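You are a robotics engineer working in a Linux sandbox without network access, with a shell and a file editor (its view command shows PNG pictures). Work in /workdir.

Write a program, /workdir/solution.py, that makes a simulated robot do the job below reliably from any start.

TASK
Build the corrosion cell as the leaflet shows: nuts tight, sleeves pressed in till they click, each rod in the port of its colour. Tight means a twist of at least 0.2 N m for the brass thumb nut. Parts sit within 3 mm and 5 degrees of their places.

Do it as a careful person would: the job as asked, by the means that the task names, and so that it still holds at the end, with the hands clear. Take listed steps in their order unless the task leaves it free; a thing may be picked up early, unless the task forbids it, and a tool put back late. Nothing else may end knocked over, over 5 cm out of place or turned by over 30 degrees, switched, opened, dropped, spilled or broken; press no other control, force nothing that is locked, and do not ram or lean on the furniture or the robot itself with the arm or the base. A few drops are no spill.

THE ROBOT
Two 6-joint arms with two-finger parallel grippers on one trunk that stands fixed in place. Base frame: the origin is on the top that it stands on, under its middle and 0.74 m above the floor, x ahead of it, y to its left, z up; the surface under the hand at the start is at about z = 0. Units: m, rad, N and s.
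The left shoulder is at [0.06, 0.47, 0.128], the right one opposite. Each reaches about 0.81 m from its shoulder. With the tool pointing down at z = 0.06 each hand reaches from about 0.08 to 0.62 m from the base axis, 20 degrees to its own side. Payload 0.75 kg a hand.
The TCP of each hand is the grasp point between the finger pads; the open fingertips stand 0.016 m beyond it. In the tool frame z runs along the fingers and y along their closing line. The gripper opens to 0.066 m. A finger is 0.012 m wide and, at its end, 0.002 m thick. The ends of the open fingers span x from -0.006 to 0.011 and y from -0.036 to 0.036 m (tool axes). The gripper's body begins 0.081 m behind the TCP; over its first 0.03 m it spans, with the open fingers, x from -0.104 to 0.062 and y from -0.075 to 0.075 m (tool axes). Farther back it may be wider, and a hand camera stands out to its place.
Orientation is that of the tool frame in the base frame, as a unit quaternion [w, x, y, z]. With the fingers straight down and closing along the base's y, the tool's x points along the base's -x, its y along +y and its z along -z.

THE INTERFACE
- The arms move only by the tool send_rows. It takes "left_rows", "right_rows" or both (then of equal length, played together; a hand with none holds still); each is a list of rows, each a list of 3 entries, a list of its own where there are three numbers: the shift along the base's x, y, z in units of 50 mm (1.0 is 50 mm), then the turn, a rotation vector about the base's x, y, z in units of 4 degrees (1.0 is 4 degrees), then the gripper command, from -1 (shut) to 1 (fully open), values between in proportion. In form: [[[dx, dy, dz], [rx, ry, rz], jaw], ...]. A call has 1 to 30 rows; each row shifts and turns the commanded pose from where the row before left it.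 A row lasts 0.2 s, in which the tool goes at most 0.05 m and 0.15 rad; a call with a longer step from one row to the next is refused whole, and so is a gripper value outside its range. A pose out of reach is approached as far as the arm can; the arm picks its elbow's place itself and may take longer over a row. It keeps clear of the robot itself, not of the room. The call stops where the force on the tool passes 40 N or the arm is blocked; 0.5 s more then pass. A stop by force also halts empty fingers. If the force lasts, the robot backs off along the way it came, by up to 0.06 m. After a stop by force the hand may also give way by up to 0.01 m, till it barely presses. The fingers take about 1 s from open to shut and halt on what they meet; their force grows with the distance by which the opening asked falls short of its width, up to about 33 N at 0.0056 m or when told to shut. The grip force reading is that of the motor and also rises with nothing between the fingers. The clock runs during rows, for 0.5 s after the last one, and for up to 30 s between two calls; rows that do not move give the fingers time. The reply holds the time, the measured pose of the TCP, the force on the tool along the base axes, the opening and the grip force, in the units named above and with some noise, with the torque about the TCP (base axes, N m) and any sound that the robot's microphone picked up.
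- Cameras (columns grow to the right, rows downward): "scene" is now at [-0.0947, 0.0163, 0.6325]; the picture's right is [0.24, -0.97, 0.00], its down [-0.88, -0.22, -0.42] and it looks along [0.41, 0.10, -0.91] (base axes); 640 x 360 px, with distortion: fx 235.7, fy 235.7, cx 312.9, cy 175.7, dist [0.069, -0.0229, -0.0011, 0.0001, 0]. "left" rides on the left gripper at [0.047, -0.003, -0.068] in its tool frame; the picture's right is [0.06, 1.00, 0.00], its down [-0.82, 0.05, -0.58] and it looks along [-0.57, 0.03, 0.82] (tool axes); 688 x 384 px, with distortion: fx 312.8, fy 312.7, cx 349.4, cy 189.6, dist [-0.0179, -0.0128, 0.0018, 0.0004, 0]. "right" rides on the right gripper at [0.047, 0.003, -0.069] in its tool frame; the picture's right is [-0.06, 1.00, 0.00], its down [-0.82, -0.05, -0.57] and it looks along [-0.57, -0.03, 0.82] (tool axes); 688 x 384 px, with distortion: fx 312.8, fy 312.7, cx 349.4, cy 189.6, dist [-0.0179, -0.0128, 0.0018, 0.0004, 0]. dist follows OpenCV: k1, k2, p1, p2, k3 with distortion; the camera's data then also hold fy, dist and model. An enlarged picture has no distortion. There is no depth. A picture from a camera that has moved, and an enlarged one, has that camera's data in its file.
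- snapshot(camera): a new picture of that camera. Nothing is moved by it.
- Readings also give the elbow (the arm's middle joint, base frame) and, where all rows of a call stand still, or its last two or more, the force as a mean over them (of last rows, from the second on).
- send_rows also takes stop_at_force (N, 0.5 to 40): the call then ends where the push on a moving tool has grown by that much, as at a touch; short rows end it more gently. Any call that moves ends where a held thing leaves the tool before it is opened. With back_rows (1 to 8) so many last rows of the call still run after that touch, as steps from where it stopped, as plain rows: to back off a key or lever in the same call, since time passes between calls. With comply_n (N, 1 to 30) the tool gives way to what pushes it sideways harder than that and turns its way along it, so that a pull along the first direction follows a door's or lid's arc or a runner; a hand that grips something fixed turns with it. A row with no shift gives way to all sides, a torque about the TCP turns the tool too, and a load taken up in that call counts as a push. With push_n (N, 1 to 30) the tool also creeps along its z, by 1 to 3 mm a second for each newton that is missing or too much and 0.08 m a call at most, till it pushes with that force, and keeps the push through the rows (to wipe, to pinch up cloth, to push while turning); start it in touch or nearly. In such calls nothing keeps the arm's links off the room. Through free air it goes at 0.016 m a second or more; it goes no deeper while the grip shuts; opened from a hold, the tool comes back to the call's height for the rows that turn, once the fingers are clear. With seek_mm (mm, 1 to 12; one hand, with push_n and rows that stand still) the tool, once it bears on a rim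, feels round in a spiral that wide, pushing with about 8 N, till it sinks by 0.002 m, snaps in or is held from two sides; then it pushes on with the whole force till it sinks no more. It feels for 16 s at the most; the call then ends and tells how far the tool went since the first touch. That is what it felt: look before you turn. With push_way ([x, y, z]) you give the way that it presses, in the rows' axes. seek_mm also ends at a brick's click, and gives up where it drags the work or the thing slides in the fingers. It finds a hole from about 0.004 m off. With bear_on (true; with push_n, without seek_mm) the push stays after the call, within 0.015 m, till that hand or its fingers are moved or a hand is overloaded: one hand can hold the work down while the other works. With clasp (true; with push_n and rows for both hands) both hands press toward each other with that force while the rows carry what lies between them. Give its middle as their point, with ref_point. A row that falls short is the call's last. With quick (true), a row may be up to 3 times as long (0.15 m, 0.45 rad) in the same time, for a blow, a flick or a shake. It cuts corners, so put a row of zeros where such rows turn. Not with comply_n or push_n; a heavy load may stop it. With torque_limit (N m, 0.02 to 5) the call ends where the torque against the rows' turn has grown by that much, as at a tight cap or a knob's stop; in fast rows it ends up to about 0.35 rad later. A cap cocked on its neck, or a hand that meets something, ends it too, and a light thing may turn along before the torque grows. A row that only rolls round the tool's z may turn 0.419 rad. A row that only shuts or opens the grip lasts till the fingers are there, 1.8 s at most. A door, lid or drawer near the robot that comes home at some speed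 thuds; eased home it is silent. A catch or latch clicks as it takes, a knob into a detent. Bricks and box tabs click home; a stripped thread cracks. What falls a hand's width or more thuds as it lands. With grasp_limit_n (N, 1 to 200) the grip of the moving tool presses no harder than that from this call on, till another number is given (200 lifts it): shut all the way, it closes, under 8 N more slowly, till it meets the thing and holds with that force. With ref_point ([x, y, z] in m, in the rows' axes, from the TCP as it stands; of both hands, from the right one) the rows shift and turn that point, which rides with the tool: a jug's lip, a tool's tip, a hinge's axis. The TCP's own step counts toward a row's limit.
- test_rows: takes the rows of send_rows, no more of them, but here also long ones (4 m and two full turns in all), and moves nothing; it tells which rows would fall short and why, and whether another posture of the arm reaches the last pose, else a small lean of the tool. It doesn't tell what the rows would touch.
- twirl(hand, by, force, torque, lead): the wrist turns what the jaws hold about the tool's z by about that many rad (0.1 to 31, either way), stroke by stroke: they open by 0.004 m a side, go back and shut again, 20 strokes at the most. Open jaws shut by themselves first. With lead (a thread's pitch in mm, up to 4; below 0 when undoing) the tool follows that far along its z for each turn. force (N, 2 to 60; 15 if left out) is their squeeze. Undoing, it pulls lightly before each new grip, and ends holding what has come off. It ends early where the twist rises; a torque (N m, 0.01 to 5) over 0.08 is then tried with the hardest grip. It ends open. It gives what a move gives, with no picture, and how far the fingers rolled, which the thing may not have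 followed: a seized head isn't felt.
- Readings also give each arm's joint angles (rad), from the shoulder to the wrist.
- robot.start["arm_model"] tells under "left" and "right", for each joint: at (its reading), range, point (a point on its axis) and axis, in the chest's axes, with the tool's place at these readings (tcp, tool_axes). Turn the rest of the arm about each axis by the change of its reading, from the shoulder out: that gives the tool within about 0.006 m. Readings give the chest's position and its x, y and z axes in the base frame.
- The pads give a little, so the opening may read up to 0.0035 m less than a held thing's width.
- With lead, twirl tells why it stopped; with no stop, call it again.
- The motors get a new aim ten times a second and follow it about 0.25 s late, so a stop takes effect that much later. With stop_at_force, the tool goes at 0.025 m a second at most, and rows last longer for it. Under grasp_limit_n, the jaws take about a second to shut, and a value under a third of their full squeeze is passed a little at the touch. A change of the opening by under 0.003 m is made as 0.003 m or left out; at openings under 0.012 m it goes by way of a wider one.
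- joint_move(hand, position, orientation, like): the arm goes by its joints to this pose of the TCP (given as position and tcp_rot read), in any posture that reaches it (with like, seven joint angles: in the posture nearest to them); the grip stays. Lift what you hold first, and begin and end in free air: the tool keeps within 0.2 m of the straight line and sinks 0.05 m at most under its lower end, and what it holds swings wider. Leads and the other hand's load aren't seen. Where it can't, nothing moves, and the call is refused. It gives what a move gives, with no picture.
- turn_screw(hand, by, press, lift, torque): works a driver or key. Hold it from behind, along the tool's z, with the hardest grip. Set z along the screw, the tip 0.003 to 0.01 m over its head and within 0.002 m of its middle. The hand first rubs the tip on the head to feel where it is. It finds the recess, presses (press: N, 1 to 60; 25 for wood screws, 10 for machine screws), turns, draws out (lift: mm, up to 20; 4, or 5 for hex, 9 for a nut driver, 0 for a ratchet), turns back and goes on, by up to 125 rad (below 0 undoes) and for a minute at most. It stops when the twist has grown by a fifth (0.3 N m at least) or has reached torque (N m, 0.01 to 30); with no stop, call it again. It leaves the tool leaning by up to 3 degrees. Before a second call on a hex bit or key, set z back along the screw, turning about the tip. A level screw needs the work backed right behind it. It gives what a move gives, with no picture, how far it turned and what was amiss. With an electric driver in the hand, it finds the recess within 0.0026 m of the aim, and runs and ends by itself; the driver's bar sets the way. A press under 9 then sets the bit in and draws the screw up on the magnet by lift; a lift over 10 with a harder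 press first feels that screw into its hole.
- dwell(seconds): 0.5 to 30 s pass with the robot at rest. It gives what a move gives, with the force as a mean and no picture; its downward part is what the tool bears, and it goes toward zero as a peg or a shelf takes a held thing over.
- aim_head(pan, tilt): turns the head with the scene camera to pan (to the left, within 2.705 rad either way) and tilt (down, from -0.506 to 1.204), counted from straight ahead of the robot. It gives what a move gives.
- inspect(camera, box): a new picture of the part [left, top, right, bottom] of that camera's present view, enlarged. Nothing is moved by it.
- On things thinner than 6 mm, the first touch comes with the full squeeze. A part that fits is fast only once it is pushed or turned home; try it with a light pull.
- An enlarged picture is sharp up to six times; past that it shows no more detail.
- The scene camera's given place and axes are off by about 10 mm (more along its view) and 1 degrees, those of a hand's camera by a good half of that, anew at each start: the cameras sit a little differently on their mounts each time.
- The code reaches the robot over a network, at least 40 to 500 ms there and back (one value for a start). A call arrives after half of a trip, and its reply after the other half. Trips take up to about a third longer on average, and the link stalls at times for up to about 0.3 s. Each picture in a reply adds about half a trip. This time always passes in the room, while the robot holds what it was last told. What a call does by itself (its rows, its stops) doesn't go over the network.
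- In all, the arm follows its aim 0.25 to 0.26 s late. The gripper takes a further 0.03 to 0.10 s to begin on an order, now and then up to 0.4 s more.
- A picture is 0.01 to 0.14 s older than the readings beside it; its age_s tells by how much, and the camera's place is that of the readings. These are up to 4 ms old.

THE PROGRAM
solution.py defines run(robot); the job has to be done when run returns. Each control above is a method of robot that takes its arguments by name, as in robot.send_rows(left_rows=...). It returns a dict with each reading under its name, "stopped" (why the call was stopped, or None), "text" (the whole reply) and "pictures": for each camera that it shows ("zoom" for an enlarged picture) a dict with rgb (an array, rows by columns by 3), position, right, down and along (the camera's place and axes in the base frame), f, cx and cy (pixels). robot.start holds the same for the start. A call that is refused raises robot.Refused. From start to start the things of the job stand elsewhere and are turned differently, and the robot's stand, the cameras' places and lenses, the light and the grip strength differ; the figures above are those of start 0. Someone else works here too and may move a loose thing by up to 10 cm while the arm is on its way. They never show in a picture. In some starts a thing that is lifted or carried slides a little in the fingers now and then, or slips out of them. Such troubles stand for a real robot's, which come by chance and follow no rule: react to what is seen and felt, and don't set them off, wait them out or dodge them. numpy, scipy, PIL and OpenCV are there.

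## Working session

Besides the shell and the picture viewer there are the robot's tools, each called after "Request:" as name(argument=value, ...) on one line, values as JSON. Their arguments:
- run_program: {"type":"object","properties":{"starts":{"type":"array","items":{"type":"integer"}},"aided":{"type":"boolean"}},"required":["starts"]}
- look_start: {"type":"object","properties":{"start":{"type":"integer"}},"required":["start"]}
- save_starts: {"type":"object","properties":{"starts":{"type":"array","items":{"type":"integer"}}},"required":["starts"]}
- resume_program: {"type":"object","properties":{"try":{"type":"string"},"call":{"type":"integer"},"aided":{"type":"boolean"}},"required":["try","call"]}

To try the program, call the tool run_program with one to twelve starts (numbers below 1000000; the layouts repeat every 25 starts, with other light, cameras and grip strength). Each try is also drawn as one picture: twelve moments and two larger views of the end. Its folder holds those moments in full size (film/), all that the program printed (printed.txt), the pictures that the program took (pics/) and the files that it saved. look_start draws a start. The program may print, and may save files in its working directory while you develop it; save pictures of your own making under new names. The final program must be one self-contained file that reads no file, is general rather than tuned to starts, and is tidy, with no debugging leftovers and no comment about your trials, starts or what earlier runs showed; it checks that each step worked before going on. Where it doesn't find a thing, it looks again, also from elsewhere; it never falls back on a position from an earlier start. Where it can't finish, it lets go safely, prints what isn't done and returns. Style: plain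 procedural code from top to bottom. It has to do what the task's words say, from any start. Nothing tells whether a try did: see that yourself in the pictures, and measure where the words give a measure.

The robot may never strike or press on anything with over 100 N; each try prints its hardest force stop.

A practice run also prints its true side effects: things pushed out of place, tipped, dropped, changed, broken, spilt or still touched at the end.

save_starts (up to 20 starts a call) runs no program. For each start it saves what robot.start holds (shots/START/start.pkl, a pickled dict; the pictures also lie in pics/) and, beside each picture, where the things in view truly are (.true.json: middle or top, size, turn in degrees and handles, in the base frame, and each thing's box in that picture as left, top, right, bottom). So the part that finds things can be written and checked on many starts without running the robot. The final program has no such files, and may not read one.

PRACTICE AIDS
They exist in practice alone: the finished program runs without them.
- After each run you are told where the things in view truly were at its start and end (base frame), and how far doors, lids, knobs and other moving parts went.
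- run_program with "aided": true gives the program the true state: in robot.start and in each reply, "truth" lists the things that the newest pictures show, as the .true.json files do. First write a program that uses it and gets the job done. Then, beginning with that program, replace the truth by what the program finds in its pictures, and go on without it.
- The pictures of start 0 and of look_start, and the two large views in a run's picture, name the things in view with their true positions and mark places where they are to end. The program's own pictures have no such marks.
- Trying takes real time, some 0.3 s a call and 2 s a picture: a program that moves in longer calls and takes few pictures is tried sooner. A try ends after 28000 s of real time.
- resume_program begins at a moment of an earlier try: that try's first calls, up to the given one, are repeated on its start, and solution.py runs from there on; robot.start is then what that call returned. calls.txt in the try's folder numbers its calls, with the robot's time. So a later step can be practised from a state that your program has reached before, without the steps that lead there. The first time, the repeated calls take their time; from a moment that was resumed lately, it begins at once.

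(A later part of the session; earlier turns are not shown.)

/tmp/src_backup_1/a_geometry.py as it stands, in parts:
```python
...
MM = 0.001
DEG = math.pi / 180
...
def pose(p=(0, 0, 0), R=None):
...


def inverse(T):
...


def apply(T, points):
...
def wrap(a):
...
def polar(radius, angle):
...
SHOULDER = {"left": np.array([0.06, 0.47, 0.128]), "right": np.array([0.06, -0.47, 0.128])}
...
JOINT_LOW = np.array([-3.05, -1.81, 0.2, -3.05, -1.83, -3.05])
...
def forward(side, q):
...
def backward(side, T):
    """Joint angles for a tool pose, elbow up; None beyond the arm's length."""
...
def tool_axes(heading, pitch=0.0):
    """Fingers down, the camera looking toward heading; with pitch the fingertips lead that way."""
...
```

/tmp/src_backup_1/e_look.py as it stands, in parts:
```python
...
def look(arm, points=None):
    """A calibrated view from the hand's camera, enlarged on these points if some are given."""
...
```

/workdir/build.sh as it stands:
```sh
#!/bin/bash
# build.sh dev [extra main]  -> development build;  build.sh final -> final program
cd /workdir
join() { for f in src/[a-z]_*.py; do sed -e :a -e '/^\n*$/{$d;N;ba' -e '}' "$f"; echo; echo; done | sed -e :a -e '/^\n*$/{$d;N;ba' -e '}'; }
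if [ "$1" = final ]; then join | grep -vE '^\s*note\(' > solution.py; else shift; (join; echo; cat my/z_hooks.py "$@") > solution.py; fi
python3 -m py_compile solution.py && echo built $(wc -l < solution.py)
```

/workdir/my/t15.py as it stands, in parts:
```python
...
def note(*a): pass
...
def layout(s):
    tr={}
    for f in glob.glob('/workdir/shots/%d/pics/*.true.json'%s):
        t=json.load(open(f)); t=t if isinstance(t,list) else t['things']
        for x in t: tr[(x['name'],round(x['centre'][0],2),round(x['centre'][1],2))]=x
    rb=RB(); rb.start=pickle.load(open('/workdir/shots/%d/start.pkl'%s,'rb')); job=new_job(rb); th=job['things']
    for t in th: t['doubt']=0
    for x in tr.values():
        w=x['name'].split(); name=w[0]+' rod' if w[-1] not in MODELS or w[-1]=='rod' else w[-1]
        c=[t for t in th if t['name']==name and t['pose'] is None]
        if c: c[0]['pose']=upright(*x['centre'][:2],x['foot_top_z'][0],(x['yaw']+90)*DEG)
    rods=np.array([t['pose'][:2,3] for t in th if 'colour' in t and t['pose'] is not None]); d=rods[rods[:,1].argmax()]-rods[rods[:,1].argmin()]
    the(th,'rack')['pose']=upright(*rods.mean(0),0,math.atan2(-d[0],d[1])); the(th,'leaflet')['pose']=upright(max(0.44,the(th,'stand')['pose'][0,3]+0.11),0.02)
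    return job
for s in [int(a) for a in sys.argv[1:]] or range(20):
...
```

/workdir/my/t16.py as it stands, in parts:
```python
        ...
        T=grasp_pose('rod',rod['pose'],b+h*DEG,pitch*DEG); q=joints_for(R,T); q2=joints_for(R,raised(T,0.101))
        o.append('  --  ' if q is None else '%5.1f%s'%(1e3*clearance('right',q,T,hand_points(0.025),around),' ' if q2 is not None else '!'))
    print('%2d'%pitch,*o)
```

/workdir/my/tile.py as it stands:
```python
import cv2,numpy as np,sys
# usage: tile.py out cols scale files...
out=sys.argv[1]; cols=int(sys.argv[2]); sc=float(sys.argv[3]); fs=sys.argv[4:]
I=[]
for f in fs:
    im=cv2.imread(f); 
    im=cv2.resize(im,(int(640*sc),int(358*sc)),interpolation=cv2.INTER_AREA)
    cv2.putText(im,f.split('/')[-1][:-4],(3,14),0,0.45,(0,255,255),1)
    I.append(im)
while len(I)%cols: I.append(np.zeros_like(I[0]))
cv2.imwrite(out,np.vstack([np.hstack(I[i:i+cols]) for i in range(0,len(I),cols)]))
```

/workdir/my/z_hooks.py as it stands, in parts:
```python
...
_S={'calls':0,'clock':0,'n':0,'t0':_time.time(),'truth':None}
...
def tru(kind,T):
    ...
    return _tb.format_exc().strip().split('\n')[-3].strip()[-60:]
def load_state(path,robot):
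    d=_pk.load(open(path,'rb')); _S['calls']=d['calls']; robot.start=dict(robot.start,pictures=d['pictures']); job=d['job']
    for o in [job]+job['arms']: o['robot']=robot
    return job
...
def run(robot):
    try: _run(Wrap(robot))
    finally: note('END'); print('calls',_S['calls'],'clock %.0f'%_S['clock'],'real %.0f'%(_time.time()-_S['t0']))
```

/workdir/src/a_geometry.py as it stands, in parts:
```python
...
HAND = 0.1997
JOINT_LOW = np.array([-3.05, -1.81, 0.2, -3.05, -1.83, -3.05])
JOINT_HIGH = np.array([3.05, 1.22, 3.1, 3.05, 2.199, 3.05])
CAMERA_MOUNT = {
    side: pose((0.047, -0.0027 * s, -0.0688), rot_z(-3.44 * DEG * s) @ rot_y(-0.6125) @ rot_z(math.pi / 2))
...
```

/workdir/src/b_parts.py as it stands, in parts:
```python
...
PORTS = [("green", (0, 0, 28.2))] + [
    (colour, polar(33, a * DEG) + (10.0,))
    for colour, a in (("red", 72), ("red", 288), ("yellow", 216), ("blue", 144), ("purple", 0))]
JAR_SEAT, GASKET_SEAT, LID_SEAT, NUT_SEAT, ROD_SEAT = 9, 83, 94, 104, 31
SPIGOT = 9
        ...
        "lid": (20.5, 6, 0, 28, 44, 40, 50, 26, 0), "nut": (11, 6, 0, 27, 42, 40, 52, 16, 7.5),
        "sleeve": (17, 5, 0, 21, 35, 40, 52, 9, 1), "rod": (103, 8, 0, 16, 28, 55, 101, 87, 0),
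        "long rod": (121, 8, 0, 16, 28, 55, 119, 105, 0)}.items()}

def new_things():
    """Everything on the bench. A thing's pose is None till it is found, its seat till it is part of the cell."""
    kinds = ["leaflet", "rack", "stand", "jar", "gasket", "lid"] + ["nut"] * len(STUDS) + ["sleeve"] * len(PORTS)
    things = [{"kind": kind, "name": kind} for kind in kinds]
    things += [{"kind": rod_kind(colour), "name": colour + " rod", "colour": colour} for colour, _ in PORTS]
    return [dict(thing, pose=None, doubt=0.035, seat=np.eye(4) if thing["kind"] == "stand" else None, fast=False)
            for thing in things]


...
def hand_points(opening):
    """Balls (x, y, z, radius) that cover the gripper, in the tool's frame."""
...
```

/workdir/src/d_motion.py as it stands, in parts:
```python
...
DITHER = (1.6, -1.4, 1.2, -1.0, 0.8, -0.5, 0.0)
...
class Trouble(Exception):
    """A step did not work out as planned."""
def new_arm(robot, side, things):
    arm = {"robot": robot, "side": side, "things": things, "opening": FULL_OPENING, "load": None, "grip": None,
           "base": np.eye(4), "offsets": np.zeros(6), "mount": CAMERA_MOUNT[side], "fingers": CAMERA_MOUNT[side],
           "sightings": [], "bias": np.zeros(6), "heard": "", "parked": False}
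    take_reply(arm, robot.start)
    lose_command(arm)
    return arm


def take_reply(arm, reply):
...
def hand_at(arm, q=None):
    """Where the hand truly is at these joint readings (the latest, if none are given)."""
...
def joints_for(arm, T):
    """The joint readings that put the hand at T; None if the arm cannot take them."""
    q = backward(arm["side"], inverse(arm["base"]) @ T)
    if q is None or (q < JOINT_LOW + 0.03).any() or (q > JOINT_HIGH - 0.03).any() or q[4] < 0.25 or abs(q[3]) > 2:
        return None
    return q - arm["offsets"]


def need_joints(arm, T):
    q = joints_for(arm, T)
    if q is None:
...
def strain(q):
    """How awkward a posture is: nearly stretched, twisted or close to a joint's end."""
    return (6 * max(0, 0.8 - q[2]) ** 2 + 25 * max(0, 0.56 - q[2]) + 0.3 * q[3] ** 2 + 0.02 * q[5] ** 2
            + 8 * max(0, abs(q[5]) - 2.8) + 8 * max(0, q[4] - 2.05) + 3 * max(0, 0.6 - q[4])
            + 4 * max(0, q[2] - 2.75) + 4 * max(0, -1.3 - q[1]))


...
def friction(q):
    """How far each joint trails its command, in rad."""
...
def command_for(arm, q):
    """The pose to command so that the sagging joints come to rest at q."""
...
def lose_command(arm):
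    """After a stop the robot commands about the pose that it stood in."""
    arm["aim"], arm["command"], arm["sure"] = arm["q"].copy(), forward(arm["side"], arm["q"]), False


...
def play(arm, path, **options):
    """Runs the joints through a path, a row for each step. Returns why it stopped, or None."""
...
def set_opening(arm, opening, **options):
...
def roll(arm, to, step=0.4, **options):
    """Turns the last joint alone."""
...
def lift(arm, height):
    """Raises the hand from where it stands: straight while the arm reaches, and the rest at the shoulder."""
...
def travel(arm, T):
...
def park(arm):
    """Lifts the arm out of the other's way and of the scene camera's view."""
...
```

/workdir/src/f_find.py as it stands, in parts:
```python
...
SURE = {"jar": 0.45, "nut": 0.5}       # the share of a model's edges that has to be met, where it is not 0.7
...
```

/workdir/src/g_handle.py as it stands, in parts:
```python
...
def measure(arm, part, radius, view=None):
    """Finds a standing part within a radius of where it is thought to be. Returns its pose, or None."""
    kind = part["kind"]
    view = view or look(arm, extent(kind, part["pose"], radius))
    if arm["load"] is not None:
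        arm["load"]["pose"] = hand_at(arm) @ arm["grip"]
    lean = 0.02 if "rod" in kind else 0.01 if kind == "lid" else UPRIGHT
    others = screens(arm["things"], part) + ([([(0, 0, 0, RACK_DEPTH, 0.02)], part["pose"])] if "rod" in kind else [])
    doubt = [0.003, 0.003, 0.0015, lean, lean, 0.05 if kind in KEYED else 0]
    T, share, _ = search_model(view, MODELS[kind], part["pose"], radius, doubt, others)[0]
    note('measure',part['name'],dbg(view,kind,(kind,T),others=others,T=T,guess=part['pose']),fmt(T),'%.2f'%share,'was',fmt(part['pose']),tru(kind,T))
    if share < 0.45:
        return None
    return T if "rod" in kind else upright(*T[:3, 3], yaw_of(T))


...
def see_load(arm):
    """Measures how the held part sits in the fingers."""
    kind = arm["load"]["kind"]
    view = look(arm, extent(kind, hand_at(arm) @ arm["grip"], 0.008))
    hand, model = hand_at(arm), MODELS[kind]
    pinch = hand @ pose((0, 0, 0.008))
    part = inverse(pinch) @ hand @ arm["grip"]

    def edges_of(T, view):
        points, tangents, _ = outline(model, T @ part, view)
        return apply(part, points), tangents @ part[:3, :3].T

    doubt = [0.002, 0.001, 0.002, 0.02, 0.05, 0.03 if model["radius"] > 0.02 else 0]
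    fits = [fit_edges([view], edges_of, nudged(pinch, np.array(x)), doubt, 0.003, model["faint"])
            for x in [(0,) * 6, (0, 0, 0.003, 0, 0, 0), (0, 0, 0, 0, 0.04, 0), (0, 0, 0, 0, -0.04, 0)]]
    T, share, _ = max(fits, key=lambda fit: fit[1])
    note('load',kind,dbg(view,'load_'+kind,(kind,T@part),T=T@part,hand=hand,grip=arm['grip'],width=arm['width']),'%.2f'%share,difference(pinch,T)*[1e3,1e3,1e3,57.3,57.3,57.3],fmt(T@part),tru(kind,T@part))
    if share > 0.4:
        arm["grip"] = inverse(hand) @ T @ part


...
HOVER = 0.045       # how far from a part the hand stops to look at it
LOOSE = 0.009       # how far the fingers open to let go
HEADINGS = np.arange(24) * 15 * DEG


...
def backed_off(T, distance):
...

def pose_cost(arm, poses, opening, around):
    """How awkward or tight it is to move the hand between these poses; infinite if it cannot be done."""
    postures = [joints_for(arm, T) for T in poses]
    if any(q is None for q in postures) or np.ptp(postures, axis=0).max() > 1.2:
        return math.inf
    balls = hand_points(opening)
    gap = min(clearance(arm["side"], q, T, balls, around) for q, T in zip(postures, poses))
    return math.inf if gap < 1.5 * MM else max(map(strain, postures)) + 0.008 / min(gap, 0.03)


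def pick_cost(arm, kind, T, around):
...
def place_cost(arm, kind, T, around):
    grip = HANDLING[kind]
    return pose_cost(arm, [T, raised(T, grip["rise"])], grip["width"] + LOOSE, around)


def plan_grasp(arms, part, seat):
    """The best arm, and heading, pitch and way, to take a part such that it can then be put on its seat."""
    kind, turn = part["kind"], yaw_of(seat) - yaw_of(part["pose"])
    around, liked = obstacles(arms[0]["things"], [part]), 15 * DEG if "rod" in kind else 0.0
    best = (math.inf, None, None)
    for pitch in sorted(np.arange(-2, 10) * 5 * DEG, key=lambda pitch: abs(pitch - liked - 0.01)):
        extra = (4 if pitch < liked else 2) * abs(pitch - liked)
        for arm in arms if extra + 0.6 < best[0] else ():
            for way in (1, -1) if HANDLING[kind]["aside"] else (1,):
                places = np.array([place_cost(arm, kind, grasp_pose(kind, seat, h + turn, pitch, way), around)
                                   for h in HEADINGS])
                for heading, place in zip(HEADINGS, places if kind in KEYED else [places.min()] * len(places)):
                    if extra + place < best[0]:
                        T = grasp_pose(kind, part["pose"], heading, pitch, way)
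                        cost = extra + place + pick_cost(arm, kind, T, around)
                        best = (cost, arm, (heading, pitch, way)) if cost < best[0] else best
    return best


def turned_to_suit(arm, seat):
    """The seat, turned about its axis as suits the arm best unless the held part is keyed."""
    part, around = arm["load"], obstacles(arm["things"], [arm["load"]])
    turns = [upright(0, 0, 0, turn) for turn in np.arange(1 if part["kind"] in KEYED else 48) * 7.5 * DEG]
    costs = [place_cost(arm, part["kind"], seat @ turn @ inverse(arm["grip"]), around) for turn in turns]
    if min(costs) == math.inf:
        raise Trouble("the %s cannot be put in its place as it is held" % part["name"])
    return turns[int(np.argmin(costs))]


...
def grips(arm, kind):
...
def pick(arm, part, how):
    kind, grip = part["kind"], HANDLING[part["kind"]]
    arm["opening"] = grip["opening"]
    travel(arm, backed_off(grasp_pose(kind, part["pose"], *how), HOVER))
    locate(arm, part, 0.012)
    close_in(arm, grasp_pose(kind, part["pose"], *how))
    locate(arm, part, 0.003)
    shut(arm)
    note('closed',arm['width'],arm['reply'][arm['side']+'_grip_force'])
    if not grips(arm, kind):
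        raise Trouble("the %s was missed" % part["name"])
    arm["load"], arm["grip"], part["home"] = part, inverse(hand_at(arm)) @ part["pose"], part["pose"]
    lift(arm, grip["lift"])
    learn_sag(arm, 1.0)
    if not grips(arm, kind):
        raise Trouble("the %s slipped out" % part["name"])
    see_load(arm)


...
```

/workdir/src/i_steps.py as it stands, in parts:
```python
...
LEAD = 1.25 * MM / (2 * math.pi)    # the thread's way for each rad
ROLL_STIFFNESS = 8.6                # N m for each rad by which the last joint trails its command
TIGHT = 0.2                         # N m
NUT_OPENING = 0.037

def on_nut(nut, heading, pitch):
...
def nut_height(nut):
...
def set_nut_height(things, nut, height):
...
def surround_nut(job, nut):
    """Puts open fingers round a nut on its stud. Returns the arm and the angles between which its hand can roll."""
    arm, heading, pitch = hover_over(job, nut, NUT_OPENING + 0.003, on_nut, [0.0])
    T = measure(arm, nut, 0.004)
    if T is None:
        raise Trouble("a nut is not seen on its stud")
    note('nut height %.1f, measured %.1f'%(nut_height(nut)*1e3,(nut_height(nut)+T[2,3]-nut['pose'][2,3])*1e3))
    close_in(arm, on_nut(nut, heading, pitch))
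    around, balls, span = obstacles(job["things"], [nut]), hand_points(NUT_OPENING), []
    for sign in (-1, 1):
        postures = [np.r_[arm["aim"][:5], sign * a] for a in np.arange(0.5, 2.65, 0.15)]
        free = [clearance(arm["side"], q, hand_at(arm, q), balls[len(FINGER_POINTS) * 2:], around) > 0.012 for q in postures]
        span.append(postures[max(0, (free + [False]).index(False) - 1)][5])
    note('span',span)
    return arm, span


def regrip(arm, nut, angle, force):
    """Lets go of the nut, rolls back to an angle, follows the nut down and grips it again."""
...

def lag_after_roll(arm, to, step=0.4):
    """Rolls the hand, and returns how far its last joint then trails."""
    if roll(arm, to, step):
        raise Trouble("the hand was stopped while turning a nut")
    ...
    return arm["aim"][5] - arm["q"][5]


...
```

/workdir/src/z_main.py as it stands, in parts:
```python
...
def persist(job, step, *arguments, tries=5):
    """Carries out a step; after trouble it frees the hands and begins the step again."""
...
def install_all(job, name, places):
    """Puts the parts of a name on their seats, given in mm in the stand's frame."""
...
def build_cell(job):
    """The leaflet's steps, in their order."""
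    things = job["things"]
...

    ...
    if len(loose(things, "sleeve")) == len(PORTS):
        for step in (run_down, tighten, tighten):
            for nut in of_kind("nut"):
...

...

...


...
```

```bash
cd /workdir && d=$(ls -d runs/029*); head -4 $d/log.txt | cut -c1-420; python3 - <<'EOF'
import re,glob
for l in open(glob.glob('/workdir/runs/029*/log.txt')[0]):
    w=l.split()
    if w[1] in('left','right'):
        m=re.search(r'row (\d+): ([^;]*)',l); print(*w[1:5], (0.25-0.01*(int(m.group(1))-3),m.group(2)) if m else l[30:100].strip())
EOF
```

```text
[8|15|14] right 0 0 -180 right hand would fall short: row 2, 3, 4, 5, 6, 7, 8, 9, 10, 11, 12, 13, 14, 15, 16, 17, 18 (row 2: joint 6 at its end (1 is at the shoulder); short by 0.001 m and 0.07 rad; no clear posture reaches the last pose from here)
[8|15|14] right 0 0 -150 right hand would fall short: row 12, 13, 14, 15, 16, 17, 18 (row 12: the arm would meet the robot's body; short by 0.004 m and 0.0 rad; no clear posture reaches the last pose from here)
[8|15|15] right 0 0 -120 right hand would fall short: row 11, 12, 13, 14, 15, 16, 17, 18 (row 11: the arm would meet the robot's body; short by 0.005 m and 0.0 rad; no clear posture reaches the last pose from here)
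[8|15|15] right 0 0 -90 right hand would fall short: row 11, 12, 13, 14, 15, 16, 17, 18 (row 11: the arm would meet the robot's body; short by 0.004 m and 0.0 rad; no clear posture reaches the last pose from here)
right 0 0 -180 (0.26, 'joint 6 at its end (1 is at the shoulder)')
right 0 0 -150 (0.16, "the arm would meet the robot's body")
right 0 0 -120 (0.16999999999999998, "the arm would meet the robot's body")
right 0 0 -90 (0.16999999999999998, "the arm would meet the robot's body")
right 0 0 -60 (0.16999999999999998, "the arm would meet the robot's body")
right 0 0 -30 (0.16, "the arm would meet the robot's body")
right 0 0 0 (0.13, "the arm would meet the robot's body")
right 0 0 30 (0.16, "the arm would meet the robot's body")
right 0 0 60 (0.16999999999999998, "the arm would meet the robot's body")
right 0 0 90 (0.16999999999999998, "the arm would meet the robot's body")
right 0 0 120 (0.16999999999999998, "the arm would meet the robot's body")
right 0 0 150 (0.16, "the arm would meet the robot's body")
right 0 15 -180 (0.26, 'joint 6 at its end (1 is at the shoulder)')
right 0 15 -150 (0.14, "the arm would meet the robot's body")
right 0 15 -120 (0.16, "the arm would meet the robot's body")
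right 0 15 -90 (0.16, "the arm would meet the robot's body")
right 0 15 -60 (0.16999999999999998, "the arm would meet the robot's body")
right 0 15 -30 (0.16999999999999998, "the arm would meet the robot's body")
right 0 15 0 (0.18, "the arm would meet the robot's body")
right 0 15 30 (0.18, "the arm would meet the robot's body")
right 0 15 60 (0.18, "the arm would meet the robot's body")
right 0 15 90 (0.16999999999999998, "the arm would meet the robot's body")
right 0 15 120 (0.16, "the arm would meet the robot's body")
right 0 15 150 (0.14, "the arm would meet the robot's body")
right 60 0 -180 (0.26, 'joint 6 at its end (1 is at the shoulder)')
right 60 0 -150 (0.14, "the arm would meet the robot's body")
right 60 0 -120 (0.16999999999999998, "the arm would meet the robot's body")
right 60 0 -90 (0.16999999999999998, "the arm would meet the robot's body")
right 60 0 -60 (0.16999999999999998, "the arm would meet the robot's body")
right 60 0 -30 (0.16, "the arm would meet the robot's body")
right 60 0 0 (0.13, "the arm would meet the robot's body")
right 60 0 30 (0.14, "the arm would meet the robot's body")
right 60 0 60 (0.16999999999999998, "the arm would meet the robot's body")
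right 60 0 90 (0.16999999999999998, "the arm would meet the robot's body")
right 60 0 120 (0.16999999999999998, "the arm would meet the robot's body")
right 60 0 150 (0.16, "the arm would meet the robot's body")
right 100 0 -180 (0.26, 'joint 6 at its end (1 is at the shoulder)')
right 100 0 -150 (0.15, "the arm would meet the robot's body")
right 100 0 -120 (0.16999999999999998, "the arm would meet the robot's body")
right 100 0 -90 (0.16999999999999998, "the arm would meet the robot's body")
right 100 0 -60 (0.16999999999999998, "the arm would meet the robot's body")
right 100 0 -30 (0.14, "the arm would meet the robot's body")
right 100 0 0 (0.13, "the arm would meet the robot's body")
right 100 0 30 (0.15, "the arm would meet the robot's body")
right 100 0 60 (0.16999999999999998, "the arm would meet the robot's body")
right 100 0 90 (0.16, "the arm would meet the robot's body")
right 100 0 120 (0.27, 'joint 6 at its end (1 is at the shoulder)')
right 100 0 150 (0.27, 'joint 6 at its end (1 is at the shoulder)')
left -40 0 -180 (0.26, 'joint 6 at its end (1 is at the shoulder)')
left -40 0 -150 (0.15, "the arm would meet the robot's body")
left -40 0 -120 (0.16999999999999998, "the arm would meet the robot's body")
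left -40 0 -90 (0.16999999999999998, "the arm would meet the robot's body")
left -40 0 -60 (0.16999999999999998, "the arm would meet the robot's body")
left -40 0 -30 (0.15, "the arm would meet the robot's body")
left -40 0 0 (0.13, "the arm would meet the robot's body")
left -40 0 30 (0.16, "the arm would meet the robot's body")
left -40 0 60 (0.18, "the arm would meet the robot's body")
left -40 0 90 (0.16999999999999998, "the arm would meet the robot's body")
left -40 0 120 (0.16999999999999998, "the arm would meet the robot's body")
left -40 0 150 (0.15, "the arm would meet the robot's body")
```

```bash
cd /workdir && cat > my/t17.py <<'EOF'
exec(open('/workdir/my/dev.py').read())
import re
for l in open(glob.glob('/workdir/runs/029*/log.txt')[0]):
    w=l.split(); m=re.search(r"row (\d+): the arm would meet the robot's body; short by ([\d.]+)",l)
    if m and w[1]=='right' and w[2] in('0','60'):
        side,b,pitch,rel=w[1],*map(int,w[2:5]); r=0.25-0.01*(int(m.group(1))-3)+float(m.group(2))
        T=pose((*(SHOULDER[side][:2]+polar(r,b*DEG)),0.02),tool_axes((b+rel)*DEG,pitch*DEG)); B=hand_points(0.035); P=apply(T,B[:,:3])
        d=np.hypot(*(P[:,:2]-SHOULDER[side][:2]).T)-B[:,3]; o=[]
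        for lo,hi in((0,.03),(.03,.08),(.08,.125),(.125,.17),(.17,.3)):
            k=(P[:,2]>lo)&(P[:,2]<hi); o.append(d[k].min()*1e3 if k.any() else 0)
        print(b,pitch,rel,'%.3f'%r,np.array(o).round(0),backward(side,T)[1:3])
EOF
python3 my/t17.py
```

```text
0 0 -150 0.164 [143. 120. 114.  65. 117.] [-0.36  2.71]
0 0 -120 0.175 [146. 123.  98. 119. 131.] [-0.32  2.67]
0 0 -90 0.174 [146. 130.  95. 138. 138.] [-0.32  2.68]
0 0 -60 0.178 [148. 125. 101. 139. 139.] [-0.31  2.66]
0 0 -30 0.167 [144. 120. 105. 128. 128.] [-0.35  2.7 ]
0 0 0 0.141 [130. 111.  69. 108. 108.] [-0.46  2.78]
0 0 30 0.166 [143. 119. 104. 127. 127.] [-0.35  2.7 ]
0 0 60 0.175 [145. 122.  98. 136. 136.] [-0.32  2.67]
0 0 90 0.174 [146. 130.  95. 138. 138.] [-0.32  2.68]
0 0 120 0.175 [146. 123.  98. 119. 131.] [-0.32  2.67]
0 0 150 0.165 [144. 121. 115.  66. 118.] [-0.36  2.7 ]
0 15 -150 0.150 [130. 119. 117.  72. 141.] [-0.22  2.62]
0 15 -120 0.169 [140. 125. 105. 115. 148.] [-0.21  2.6 ]
0 15 -90 0.174 [142. 129.  95. 139. 139.] [-0.27  2.66]
0 15 -60 0.181 [145. 117.  92. 128. 124.] [-0.34  2.73]
0 15 -30 0.179 [150. 110. 104. 112. 100.] [-0.45  2.8 ]
0 15 0 0.191 [175. 138. 100. 124. 109.] [-0.44  2.79]
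0 15 30 0.186 [157. 117. 110. 119. 106.] [-0.42  2.78]
0 15 60 0.184 [148. 120.  95. 131. 127.] [-0.33  2.72]
0 15 90 0.174 [142. 129.  95. 139. 139.] [-0.27  2.66]
0 15 120 0.171 [142. 127. 107. 117. 149.] [-0.2  2.6]
0 15 150 0.150 [130. 119. 117.  72. 141.] [-0.22  2.62]
60 0 -150 0.151 [130. 107. 102.  53. 104.] [-0.41  2.75]
60 0 -120 0.174 [145. 122.  97. 118. 130.] [-0.32  2.68]
60 0 -90 0.174 [146. 130.  95. 138. 138.] [-0.32  2.68]
60 0 -60 0.178 [148. 125. 101. 139. 139.] [-0.31  2.66]
60 0 -30 0.168 [145. 121. 106. 129. 129.] [-0.35  2.69]
60 0 0 0.141 [130. 111.  69. 108. 108.] [-0.46  2.78]
60 0 30 0.152 [129. 105.  91. 113. 113.] [-0.41  2.74]
60 0 60 0.175 [145. 122.  98. 136. 136.] [-0.32  2.67]
60 0 90 0.175 [147. 131.  96. 139. 139.] [-0.32  2.67]
60 0 120 0.177 [148. 125. 100. 120. 133.] [-0.31  2.67]
60 0 150 0.165 [144. 121. 115.  66. 118.] [-0.36  2.7 ]
```

Request:
resume_program(try="028_start1", call=349, aided=true)

```text
start 1: the program ran to its end; ended at 1013 s after 98 calls; force stops 0; side effects: tc stand is still touched; tc nut2 is still touched; picture: runs/030_start1/film.png
truly, at the start (base frame, m): cell stand middle [0.174, -0.001, 0.06], turned -103.0 degrees; glass jar middle [0.088, 0.167, 0.041], turned -83.0 degrees; orange rim gasket middle [0.25, 0.191, 0.006], turned -68.0 degrees; white cell lid middle [0.233, 0.389, 0.014], turned 152.0 degrees; green specimen rod middle [0.293, -0.315, 0.077], turned -86.0 degrees; purple gas tube middle [0.299, -0.407, 0.068], turned -86.0 degrees; red graphite rod middle [0.285, -0.177, 0.068], turned -86.0 degrees; red graphite rod middle [0.296, -0.361, 0.068], turned -86.0 degrees; blue reference electrode middle [0.29, -0.269, 0.068], turned -86.0 degrees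; yellow temperature probe middle [0.287, -0.223, 0.068], turned -86.0 degrees; brass thumb nut middle [0.062, -0.158, 0.008], turned -109.0 degrees; brass thumb nut middle [0.225, -0.471, 0.008], turned -143.0 degrees; brass thumb nut middle [0.128, -0.179, 0.008], turned 120.0 degrees; black port sleeve middle [0.109, -0.322, 0.012], turned 56.0 degrees; black port sleeve middle [0.316, -0.041, 0.012], turned -126.0 degrees; black port sleeve middle [0.152, -0.13, 0.012], turned -1.0 degrees
truly, at the end (base frame, m): cell stand middle [0.175, -0.003, 0.06], turned -104.0 degrees; glass jar middle [0.175, -0.003, 0.05], turned -53.0 degrees; white cell lid middle [0.175, -0.003, 0.108], turned -104.0 degrees; green specimen rod middle [0.293, -0.315, 0.077], turned -86.0 degrees; purple gas tube middle [0.299, -0.407, 0.068], turned -86.0 degrees; red graphite rod middle [0.285, -0.177, 0.068], turned -86.0 degrees; red graphite rod middle [0.296, -0.361, 0.068], turned -86.0 degrees; blue reference electrode middle [0.29, -0.269, 0.068], turned -86.0 degrees; yellow temperature probe middle [0.287, -0.223, 0.068], turned -86.0 degrees; brass thumb nut middle [0.151, 0.057, 0.112], turned -94.0 degrees; brass thumb nut middle [0.126, -0.046, 0.112], turned -180.0 degrees; brass thumb nut middle [0.238, -0.018, 0.111], turned -12.0 degrees; black port sleeve middle [0.109, -0.322, 0.012], turned 56.0 degrees; black port sleeve middle [0.316, -0.041, 0.012], turned -126.0 degrees; black port sleeve middle [0.152, -0.13, 0.012], turned -1.0 degrees; black port sleeve middle [0.108, -0.268, 0.012], turned 70.0 degrees
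calls 447 clock 1013 real 1256
```

```bash
cd /workdir && cut -c1-230 runs/030*/log.txt | grep -v 'span\|UPRIGHT\|closed in' | sed 's/ TRUE/ T/g; s/| tilt/|/g'
```

```text
[351|807|875] measure lid #1 (173.6 -1.5 94.2 | 0.4 -0.1 yaw -13.0) 0.87 was (173.8 -1.7 93.3 | 0.0 0.0 yaw -13.5) T 174 -3 z 94..122 yaw -103.0
[352|807|876] measure nut #2 (236.8 -15.9 105.0 | -0.0 0.0 yaw -35.5) 0.77 was (236.9 -16.2 105.5 | 0.0 0.0 yaw -35.5) T 238 -17 z 105..120 yaw 109.0
[352|807|876] nut height 1.3, measured 0.8
[357|818|885] regrip [-1.97 -0.16  0.81] 0.0259 33.0
[359|825|914] snug - q5 2.589 lag 11.1 tq 0.050 [-0.4 -4.1 -1.1] [ 1.02 -2.37 -0.31] 0.0259 T 238 -17 z 104..119 yaw 174.0 T 175 -3 z 94..122 yaw -103.0
[362|833|926] regrip [-1.56  0.07  0.76] 0.0259 33.4
[363|838|946]    > send_rows F [-2.5, -2.8, -0.8] w 0.0259 | stopped in row 14 (right hand): the torque grew by the amount asked; the commanded pose is now the measured one
[364|838|948] snug stopped q5 0.724 lag 7.7 tq -0.140 [-2.5 -2.8 -0.8] [ 1.75 -0.7  -0.3 ] 0.0259 T 238 -18 z 104..119 yaw -13.0 T 175 -4 z 93..124 yaw -104.0
[372|860|963] measure lid #3 (173.8 -2.5 94.7 | 0.6 -0.1 yaw -13.6) 0.99 was (173.6 -1.5 94.2 | 0.0 0.0 yaw -13.0) T 175 -4 z 93..124 yaw -104.0
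[373|860|964] measure nut #4 (149.6 60.1 107.4 | -0.0 0.0 yaw -13.6) 0.46 was (150.1 58.0 106.0 | 0.0 0.0 yaw -13.6) T 151 58 z 105..120 yaw -97.0
[373|860|964] nut height 1.3, measured 2.7
[378|871|971] regrip [-1.24 -0.31 -1.63] 0.0259 33.1
[380|880|999] snug - q5 2.581 lag 18.7 tq 0.070 [ 1.2 -1.8  0.6] [ 0.12  0.07 -2.73] 0.0259 T 151 58 z 104..119 yaw -33.0 T 175 -3 z 94..122 yaw -104.0
[383|887|1008] regrip [-0.49  0.66 -2.37] 0.0259 33.8
[384|890|1019]    > send_rows F [0.4, 1.3, 0.6] w 0.0259 | stopped in row 6 (left hand): the torque grew by the amount asked; the commanded pose is now the measured one
[385|890|1021] snug stopped q5 -1.563 lag 11.0 tq -0.160 [0.4 1.3 0.6] [-0.65  0.53 -1.81] 0.0259 T 151 58 z 104..119 yaw -92.0 T 175 -3 z 94..122 yaw -104.0
[393|912|1037] measure lid #5 (174.3 -2.6 93.1 | 0.1 0.1 yaw -14.1) 0.98 was (173.8 -2.5 94.7 | 0.0 0.0 yaw -13.6) T 175 -3 z 94..122 yaw -104.0
[394|912|1039] measure nut #6 (125.0 -45.4 104.2 | -0.0 -0.0 yaw -14.1) 0.80 was (125.2 -45.1 104.4 | 0.0 0.0 yaw -14.1) T 126 -46 z 105..120 yaw -131.0
[394|912|1039] nut height 1.3, measured 1.1
[401|927|1050] regrip [-0.25  0.84  1.33] 0.0258 33.4
[403|935|1089] snug - q5 2.593 lag 7.3 tq 0.030 [0.3 6.1 0.7] [ 0.1  -0.46  0.19] 0.0258 T 126 -46 z 104..119 yaw -67.0 T 175 -3 z 94..122 yaw -104.0
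[406|943|1107] regrip [0.06 0.44 1.02] 0.0262 32.4
[407|946|1121]    > send_rows F [-0.5, 0.1, -0.3] w 0.0262 | stopped in row 10 (right hand): the torque grew by the amount asked; the commanded pose is now the measured one
[408|946|1124] snug stopped q5 -0.575 lag 3.9 tq -0.090 [-0.5  0.1 -0.3] [ 0.11 -1.22  1.14] 0.0262 T 126 -46 z 104..119 yaw -180.0 T 175 -3 z 94..122 yaw -104.0
[415|957|1142] measure lid #7 (174.1 -1.9 94.1 | 0.4 -0.0 yaw -13.9) 0.88 was (174.3 -2.6 93.1 | 0.0 0.0 yaw -14.1) T 175 -3 z 94..122 yaw -104.0
[416|957|1144] measure nut #8 (237.0 -17.4 103.3 | -0.0 0.0 yaw -36.4) 0.71 was (237.2 -17.5 104.1 | 0.0 0.0 yaw -36.4) T 238 -18 z 104..119 yaw -12.0
[416|957|1144] nut height 0.0, measured -0.8
[423|971|1158] regrip [ 0.15 -0.49  0.1 ] 0.0259 33.2
[424|972|1166]    > send_rows F [-2.2, -4.4, -0.4] w 0.0259 | stopped in row 4 (right hand): the torque grew by the amount asked; the commanded pose is now the measured one
[425|972|1169] limit 0.20 stopped q5 -0.320 lag 2.1 tq -0.350 [-2.2 -4.4 -0.4] [-0.08 -1.6   0.07] 0.0259 T 238 -18 z 104..119 yaw -12.0 T 175 -3 z 94..122 yaw -104.0
[429|980|1181] regrip [ 0.31 -0.08  5.48] 0.0258 33.3
[430|982|1187]    > send_rows F [-2.6, -4.4, 0.6] w 0.0259 | stopped in row 4 (right hand): the torque grew by the amount asked; the commanded pose is now the measured one
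[431|982|1189] limit 0.22 stopped q5 -0.309 lag 0.6 tq -0.150 [-2.6 -4.4  0.6] [0.15 0.5  5.85] 0.0259 T 238 -18 z 104..119 yaw -12.0 T 175 -3 z 94..122 yaw -104.0
[435|989|1200] regrip [-0.7   3.51  8.08] 0.0258 32.4
[436|991|1207]    > send_rows F [-1.7, -4.8, -0.1] w 0.0259 | stopped in row 4 (right hand): the torque grew by the amount asked; the commanded pose is now the measured one
[437|991|1210] limit 0.22 stopped q5 -0.303 lag 1.1 tq -0.250 [-1.7 -4.8 -0.1] [-0.08  1.73  8.03] 0.0259 T 238 -18 z 104..119 yaw -12.0 T 175 -3 z 94..122 yaw -104.0
[441|998|1222] regrip [-0.96  4.93  7.37] 0.0258 33.1
[442|1000|1231]    > send_rows F [-3.2, -5.1, 0.3] w 0.0259 | stopped in row 4 (right hand): the torque grew by the amount asked; the commanded pose is now the measured one
[443|1000|1233] limit 0.25 stopped q5 -0.279 lag 1.8 tq -0.220 [-3.2 -5.1  0.3] [0.26 4.22 7.76] 0.0259 T 238 -18 z 104..119 yaw -12.0 T 175 -3 z 94..122 yaw -104.0
[447|1013|1256] regrip [-5.65  7.41  9.36] 0.0163 32.4
[447|1013|1256] TROUBLE the fingers lost a nut
[447|1013|1256] END
```

```bash
cd /workdir
d=runs/028_start1/dbg; python3 my/tile.py my/a.png 3 0.6 $d/015*.jpg $d/016*.jpg $d/020*.jpg $d/039*.jpg $d/065*.jpg $d/073*.jpg $d/053*.jpg $d/069*.jpg $d/081*.jpg
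```

```text
(no output)
```

View /workdir/my/a.png

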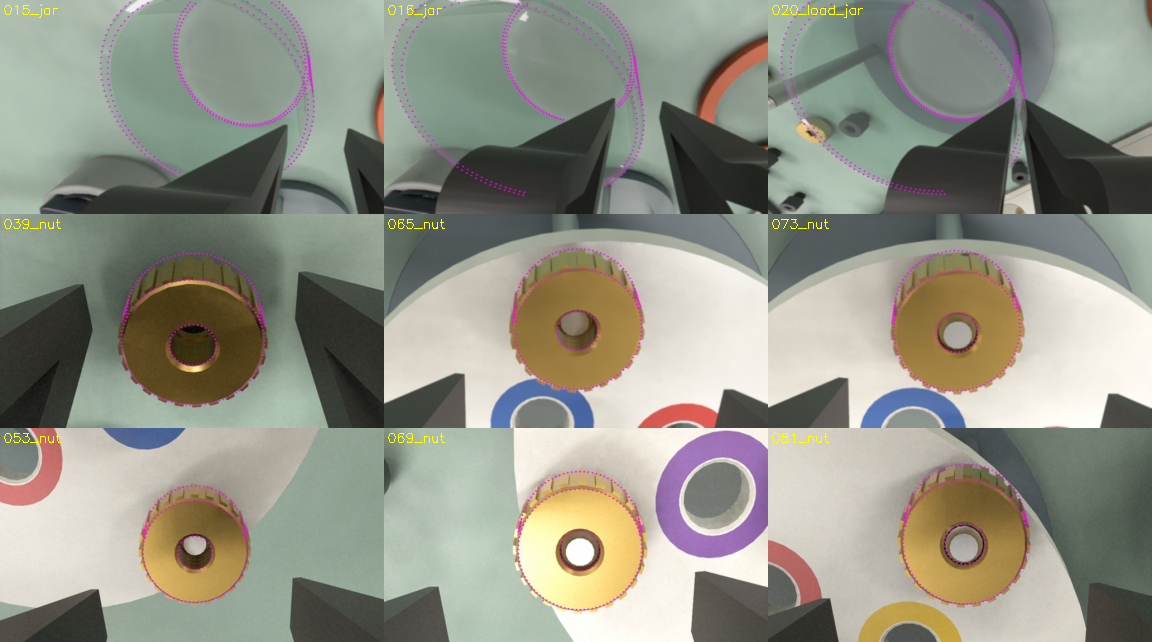

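```bash
cd /workdir && git init -q . 2>/dev/null; printf 'runs\nshots\npics\nstart0\n__pycache__\nmy/*.png\n' > .gitignore; git add -A >/dev/null 2>&1; git -c user.name=me -c user.email=me@x commit -qm "first full program" ; python3 - <<'EOF'
import re
def sub(f,a,b,n=1):
    s=open('src/'+f).read(); assert s.count(a)>=1,(f,a); open('src/'+f,'w').write(s.replace(a,b) if n==0 else s.replace(a,b,n))
# keep-out
sub('d_motion.py','''    q = backward(arm["side"], inverse(arm["base"]) @ T)
    if q is None or (q < JOINT_LOW + 0.03).any() or (q > JOINT_HIGH - 0.03).any() or q[4] < 0.25 or abs(q[3]) > 2:
        return None
    return q - arm["offsets"]
''','''    q = backward(arm["side"], inverse(arm["base"]) @ T)
    if q is None or (q < JOINT_LOW).any() or (q > JOINT_HIGH).any():
        return None
    rail = apply(T, RAIL) - SHOULDER[arm["side"]]
    if ((np.hypot(rail[:, 0], rail[:, 1]) < KEEP_OUT) & (rail[:, 2] < 0.05)).any():
        return None
    return q - arm["offsets"]
''')
sub('a_geometry.py','''JOINT_LOW = np.array([-3.05, -1.81, 0.2, -3.05, -1.83, -3.05])
JOINT_HIGH = np.array([3.05, 1.22, 3.1, 3.05, 2.199, 3.05])
''','''JOINT_LOW = np.array([-3.0, -1.78, 0.23, -2.0, 0.25, -3.0])
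JOINT_HIGH = np.array([3.0, 1.19, 2.75, 2.0, 2.17, 3.0])
RAIL = [(x, y, -0.078) for x in (-0.029, 0.029) for y in (-0.075, 0.0, 0.075)]
KEEP_OUT = 0.116        # the robot does not bring the gripper's rail nearer than this to the arm's base
''')
sub('d_motion.py','+ 4 * max(0, q[2] - 2.75)','+ 6 * max(0, q[2] - 2.65)')
sub('d_motion.py','''    """After a stop the robot commands about the pose that it stood in."""
    arm["aim"], arm["command"], arm["sure"] = arm["q"].copy(), forward(arm["side"], arm["q"]), False
''','''    """After a stop the arm holds about the pose that it stood in, but its command is not known exactly."""
    arm["aim"], arm["command"], arm["sure"] = arm["q"].copy(), command_for(arm, arm["q"]), False
''')
sub('d_motion.py','''    take_reply(arm, robot.start)
    lose_command(arm)
''','''    take_reply(arm, robot.start)
    lose_command(arm)
''')
# measuring thresholds
sub('g_handle.py','    if share < 0.45:\n','    if share < (0.3 if kind in SURE else 0.45):\n')
sub('g_handle.py','    if share > 0.4:\n','    if share > (0.3 if kind in SURE else 0.4):\n')
# planning
sub('g_handle.py','''LOOSE = 0.009       # how far the fingers open to let go
HEADINGS = np.arange(24) * 15 * DEG
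''','''LOOSE = 0.007       # how far the fingers open to let go
HEADINGS = np.arange(36) * 10 * DEG
''')
sub('g_handle.py','def pose_cost(arm, poses, opening, around):','def pose_cost(arm, poses, opening, around, least=1.5 * MM):')
sub('g_handle.py','''    return math.inf if gap < 1.5 * MM else max(map(strain, postures)) + 0.008 / min(gap, 0.03)''','''    return math.inf if gap < least else max(map(strain, postures)) + 0.01 / min(gap - least + 0.0025, 0.03)''')
sub('g_handle.py','''grip["width"] + LOOSE, around)''','''grip["width"] + LOOSE, around, -0.5 * MM)''')
sub('g_handle.py','''        extra = (4 if pitch < liked else 2) * abs(pitch - liked)
''','''        extra = 3 * abs(pitch - liked) + 12 * max(0, pitch - 20 * DEG)
''')
sub('g_handle.py','''                        cost = extra + place + pick_cost(arm, kind, T, around)
''','''                        tried = sum(side == arm["side"] and abs(wrap(h - heading)) < 0.5 for side, h in part["tried"])
                        cost = extra + place + pick_cost(arm, kind, T, around) + 0.7 * tried
''')
sub('g_handle.py','else 48) * 7.5 * DEG]','else 72) * 5 * DEG]')
sub('g_handle.py','''    arm["opening"] = grip["opening"]
    travel(arm, backed_off(grasp''','''    arm["opening"] = grip["opening"]
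    part["tried"].append((arm["side"], how[0]))
    travel(arm, backed_off(grasp''')
sub('b_parts.py','''    return [dict(thing, pose=None, doubt=0.035, seat=np.eye(4) if thing["kind"] == "stand" else None, fast=False)
            for thing in things]''','''    return [dict(thing, pose=None, doubt=0.035, seat=np.eye(4) if thing["kind"] == "stand" else None,
                 fast=False, tried=[]) for thing in things]''')
sub('b_parts.py','"rod": (103, 8, 0, 16, 28, 55, 101, 87, 0)','"rod": (106, 7, 0, 16, 28, 55, 101, 87, 0)')
sub('b_parts.py','"long rod": (121, 8, 0,','"long rod": (123, 8, 0,')
s=open('src/i_steps.py').read()
s=s.replace('''ROLL_STIFFNESS = 8.6                # N m for each rad by which the last joint trails its command
TIGHT = 0.2                         # N m
''','''SNUG, TIGHT, FIRM = 0.1, 0.22, 0.3      # twists in N m; the task asks for 0.2
''')
s=s[:s.index('def lag_after_roll')]+'''def turn_nut(arm, nut, angle, step, **limit):
    """Rolls the gripped nut on by an angle. Returns whether the twist reached the limit on the way."""
    start, height = arm["q"][5], nut_height(nut)
    set_nut_height(arm["things"], nut, height - angle * LEAD)
    stopped = roll(arm, arm["aim"][5] + angle, step, **limit)
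    note('turned %.2f of %.2f'%(arm['q'][5]-start,angle),limit,'lag %.1f torque %.2f'%((arm['aim'][5]-arm['q'][5])*1e3,arm['reply'][arm['side']+'_ft_torque'][2]),arm['force'],(hand_at(arm)[:3,3]-on_nut(nut,0,0)[:3,3])*1e3)
    set_nut_height(arm["things"], nut, height - (arm["q"][5] - start) * LEAD)
    if not grips(arm, "nut") or stopped and "torque" not in stopped:
        raise Trouble("the fingers lost a nut")
    return bool(stopped)


def leave_nut(arm):
    set_opening(arm, NUT_OPENING)
    lift(arm, 0.05)


def run_down(job, nut):
    """Spins a nut down, with a light grip, till it is a little above the lid, which one nut alone would tilt."""
    arm, (low, high) = surround_nut(job, nut)
    while nut_height(nut) > 1.4 * MM:
        angle = min(high - low, (nut_height(nut) - 1.2 * MM) / LEAD)
        regrip(arm, nut, max(low, min(-angle / 2, high - angle)), 14)
        turn_nut(arm, nut, angle, 0.4)
    leave_nut(arm)


def snug_down(job, nut):
    """Turns a nut till it bears on the lid."""
    arm, (low, high) = surround_nut(job, nut)
    for _ in range(math.ceil(30 / (high - low))):
        regrip(arm, nut, low, 200)
        if turn_nut(arm, nut, high - low, 0.3, torque_limit=SNUG):
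            return leave_nut(arm)
    raise Trouble("a nut does not come down on the lid")


def tighten(job, nut):
    """Turns a nut in short strokes, since slipping fingers drag the cell, till it is tight, and then a little more."""
    arm, _ = surround_nut(job, nut)
    for _ in range(12):
        regrip(arm, nut, -0.5, 200)
        if turn_nut(arm, nut, 0.8, 0.1, torque_limit=TIGHT):
            nut["fast"] = True
            turn_nut(arm, nut, 0.45, 0.08, torque_limit=FIRM)
            return leave_nut(arm)
    raise Trouble("a nut does not get tight")
'''
open('src/i_steps.py','w').write(s)
sub('z_main.py','(run_down, tighten, tighten)','(run_down, snug_down, tighten)')
sub('i_steps.py','''    T = measure(arm, nut, 0.004)
    if T is None:
        raise Trouble("a nut is not seen on its stud")
    note('nut height %.1f, measured %.1f'%(nut_height(nut)*1e3,(nut_height(nut)+T[2,3]-nut['pose'][2,3])*1e3))
''','')
EOF
cat >> my/z_hooks.py <<'EOF'
import resource as _res
_end=note
EOF
sed -i "s/finally: note('END');/finally: note('END','rss %.0f MB cpu %.0f'%(_res.getrusage(0).ru_maxrss\/1e3,_time.process_time()));/" my/z_hooks.py
sed -i "s/^def load_state(path,robot):/def load_state(path,robot):\n    pass/; s/^    return job$/    for t in job['things']: t.setdefault('tried',[])\n    return job/" my/z_hooks.py
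cat > my/y2.py <<'EOF'
def truth(arm,nut,tag):
    look(arm); note(tag,tru('nut',nut['pose']),tru('lid',nut['pose']@pose(-nut['seat'][:3,3]*(1,1,0)@nut['seat'][:3,:3])))
def _run(robot):
    job=load_state('/workdir/runs/028_start1/states/349.pkl',robot); ns=[t for t in job['things'] if t['kind']=='nut']
    global leave_nut
    def leave_nut(arm):
        set_opening(arm,NUT_OPENING); a=hand_at(arm)[:3,3]; g=arm['aim'].copy()
        play(arm,[g+(friction(g)+0.0015)*x*0.8 for x in DITHER[2:]]); note('after opening, dither moves by',(hand_at(arm)[:3,3]-a)*1e3); truth(arm,_S['nut'],'left'); lift(arm,0.05)
    for step in (snug_down,tighten,tighten):
        for nut in ns: _S['nut']=nut; persist(job,step,nut,tries=2)
    build_cell_rest(job)
def build_cell_rest(job):
    things=job['things']
    install_all(job, "sleeve", [(x, y, LID_SEAT + z - SPIGOT) for _, (x, y, z) in PORTS[::-1]])
    for sleeve in [t for t in things if t['kind']=='sleeve']:
        if not sleeve["fast"]: persist(job, press_home, sleeve, tries=3)
    for colour in dict(PORTS):
        install_all(job, colour + " rod", [(x, y, ROD_SEAT) for c, (x, y, _) in PORTS if c == colour])
    for arm in job['arms']: park(arm)
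EOF
./build.sh dev my/y2.py; sed -i 's/hand_points(0.025)/hand_points(0.023)/' my/t16.py; python3 my/t16.py 7; /usr/bin/time -f '%M KB' python3 my/t15.py 1 7 13 16 18 19 2 4
```

```text
built 1973
reach 0.5592038984127345 bearing 57.190899335160395
 5   7.4!   7.0!   7.3!   4.4!   1.7!  -0.4!  -3.4!  -3.8!  -2.0!  -1.2!  -1.3!  -2.4!  -3.9!
10   6.4!   6.2!   5.0!   1.9!  -1.0!  -2.9!  -4.7!  -3.7!  -2.0!  -1.3!  -1.5!  -2.7!  -2.7!
15   4.8!   5.2!   3.0!  -0.3   -3.1   -3.4   -5.7   -3.2   -1.7   -1.1   -1.3!  -2.6!  -1.3!
20   2.8!   3.4    1.2   -2.7   -5.0   -5.2   -6.3   -3.6   -1.9   -1.0   -1.2   -1.9    0.4!
25   0.8    0.9   -0.4   -4.2   -6.6   -7.2   -6.5   -4.0   -2.1   -1.3   -1.5   -0.8    2.2 
30  -1.3   -1.3   -2.3   -5.8   -7.7   -6.4   -6.3   -3.9   -2.0   -1.2   -1.3   -1.2    2.9 
45  -3.0   -2.9   -4.3   -9.5   -6.7   -7.4   -6.3   -4.2   -3.3   -1.0   -2.3   -2.9    1.0 bash: git: command not found
bash: /usr/bin/time: No such file or directory
```

```bash
cd /workdir && rm -f .gitignore; mkdir -p /workdir/my/backup && cp -r src my/backup/src_$(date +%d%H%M); python3 my/t15.py 1 7 13 16 18 19 2 4
```

```text
1 20s j:L0 g:L0 l:L0 n:R0,R-5,R0,tr0.0/1.23,tl0.0/1.59,tr0.0/1.54 s:R0,R0,R5 g:R15 r:R15,R15 y:R15 b:R15 p:R15
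7 13s j:L0 g:L0 l:L0 n:R-10(3.7),R40(9.7),R0,tl0.0/1.30,tr7.5/0.74,tr0.0/1.30 s:R10,R5,R-10(3.6) g:R20 r:R20,R15 y:R15 b:R20 p:R20(4.0)
13 13s j:L0 g:L0 l:L5 n:R35(9.0),XXX,R0,tl0.0/1.30,tr7.5/0.74,tr0.0/1.30 s:R-5,L0,R0 g:R20 r:R20,R15 y:R15 b:R20 p:R20(3.4)
16 17s j:L15 g:L0 l:L15 n:R5,R5,R0,tr1.5/0.79,tl0.0/1.00,tr0.0/1.44 s:R0,R0,R0 g:R15 r:R15,R15 y:R15 b:R15 p:R15
18 16s j:L0 g:L0 l:L0 n:R-5,R30(7.6),R-5,tl0.0/1.48,tl0.0/0.92,tr0.0/1.41 s:L0,R0,R0 g:R15 r:R15,R15 y:R15 b:R20 p:R15
19 19s j:L0 g:L0 l:L0 n:R5,L-10,R0,tr3.0/0.77,tr0.0/1.38,tl0.0/1.38 s:R-5,L-10(3.1),R0 g:R15 r:R15,R15 y:R15 b:R20 p:R20
2 19s j:R0 g:L0 l:L15 n:R0,R0,R0,tr0.0/0.94,tr0.0/1.05,tr0.0/1.58 s:R10(3.0),R0,XXX g:R15 r:R15,R15 y:R15 b:R15 p:R15
4 21s j:L0 g:L0 l:L0 n:R0,R0,R0,tr0.0/1.13,tr0.0/1.03,tr0.0/1.62 s:R5,R0,R35(8.3) g:R15 r:R15,R15 y:R15 b:R15 p:R15
```

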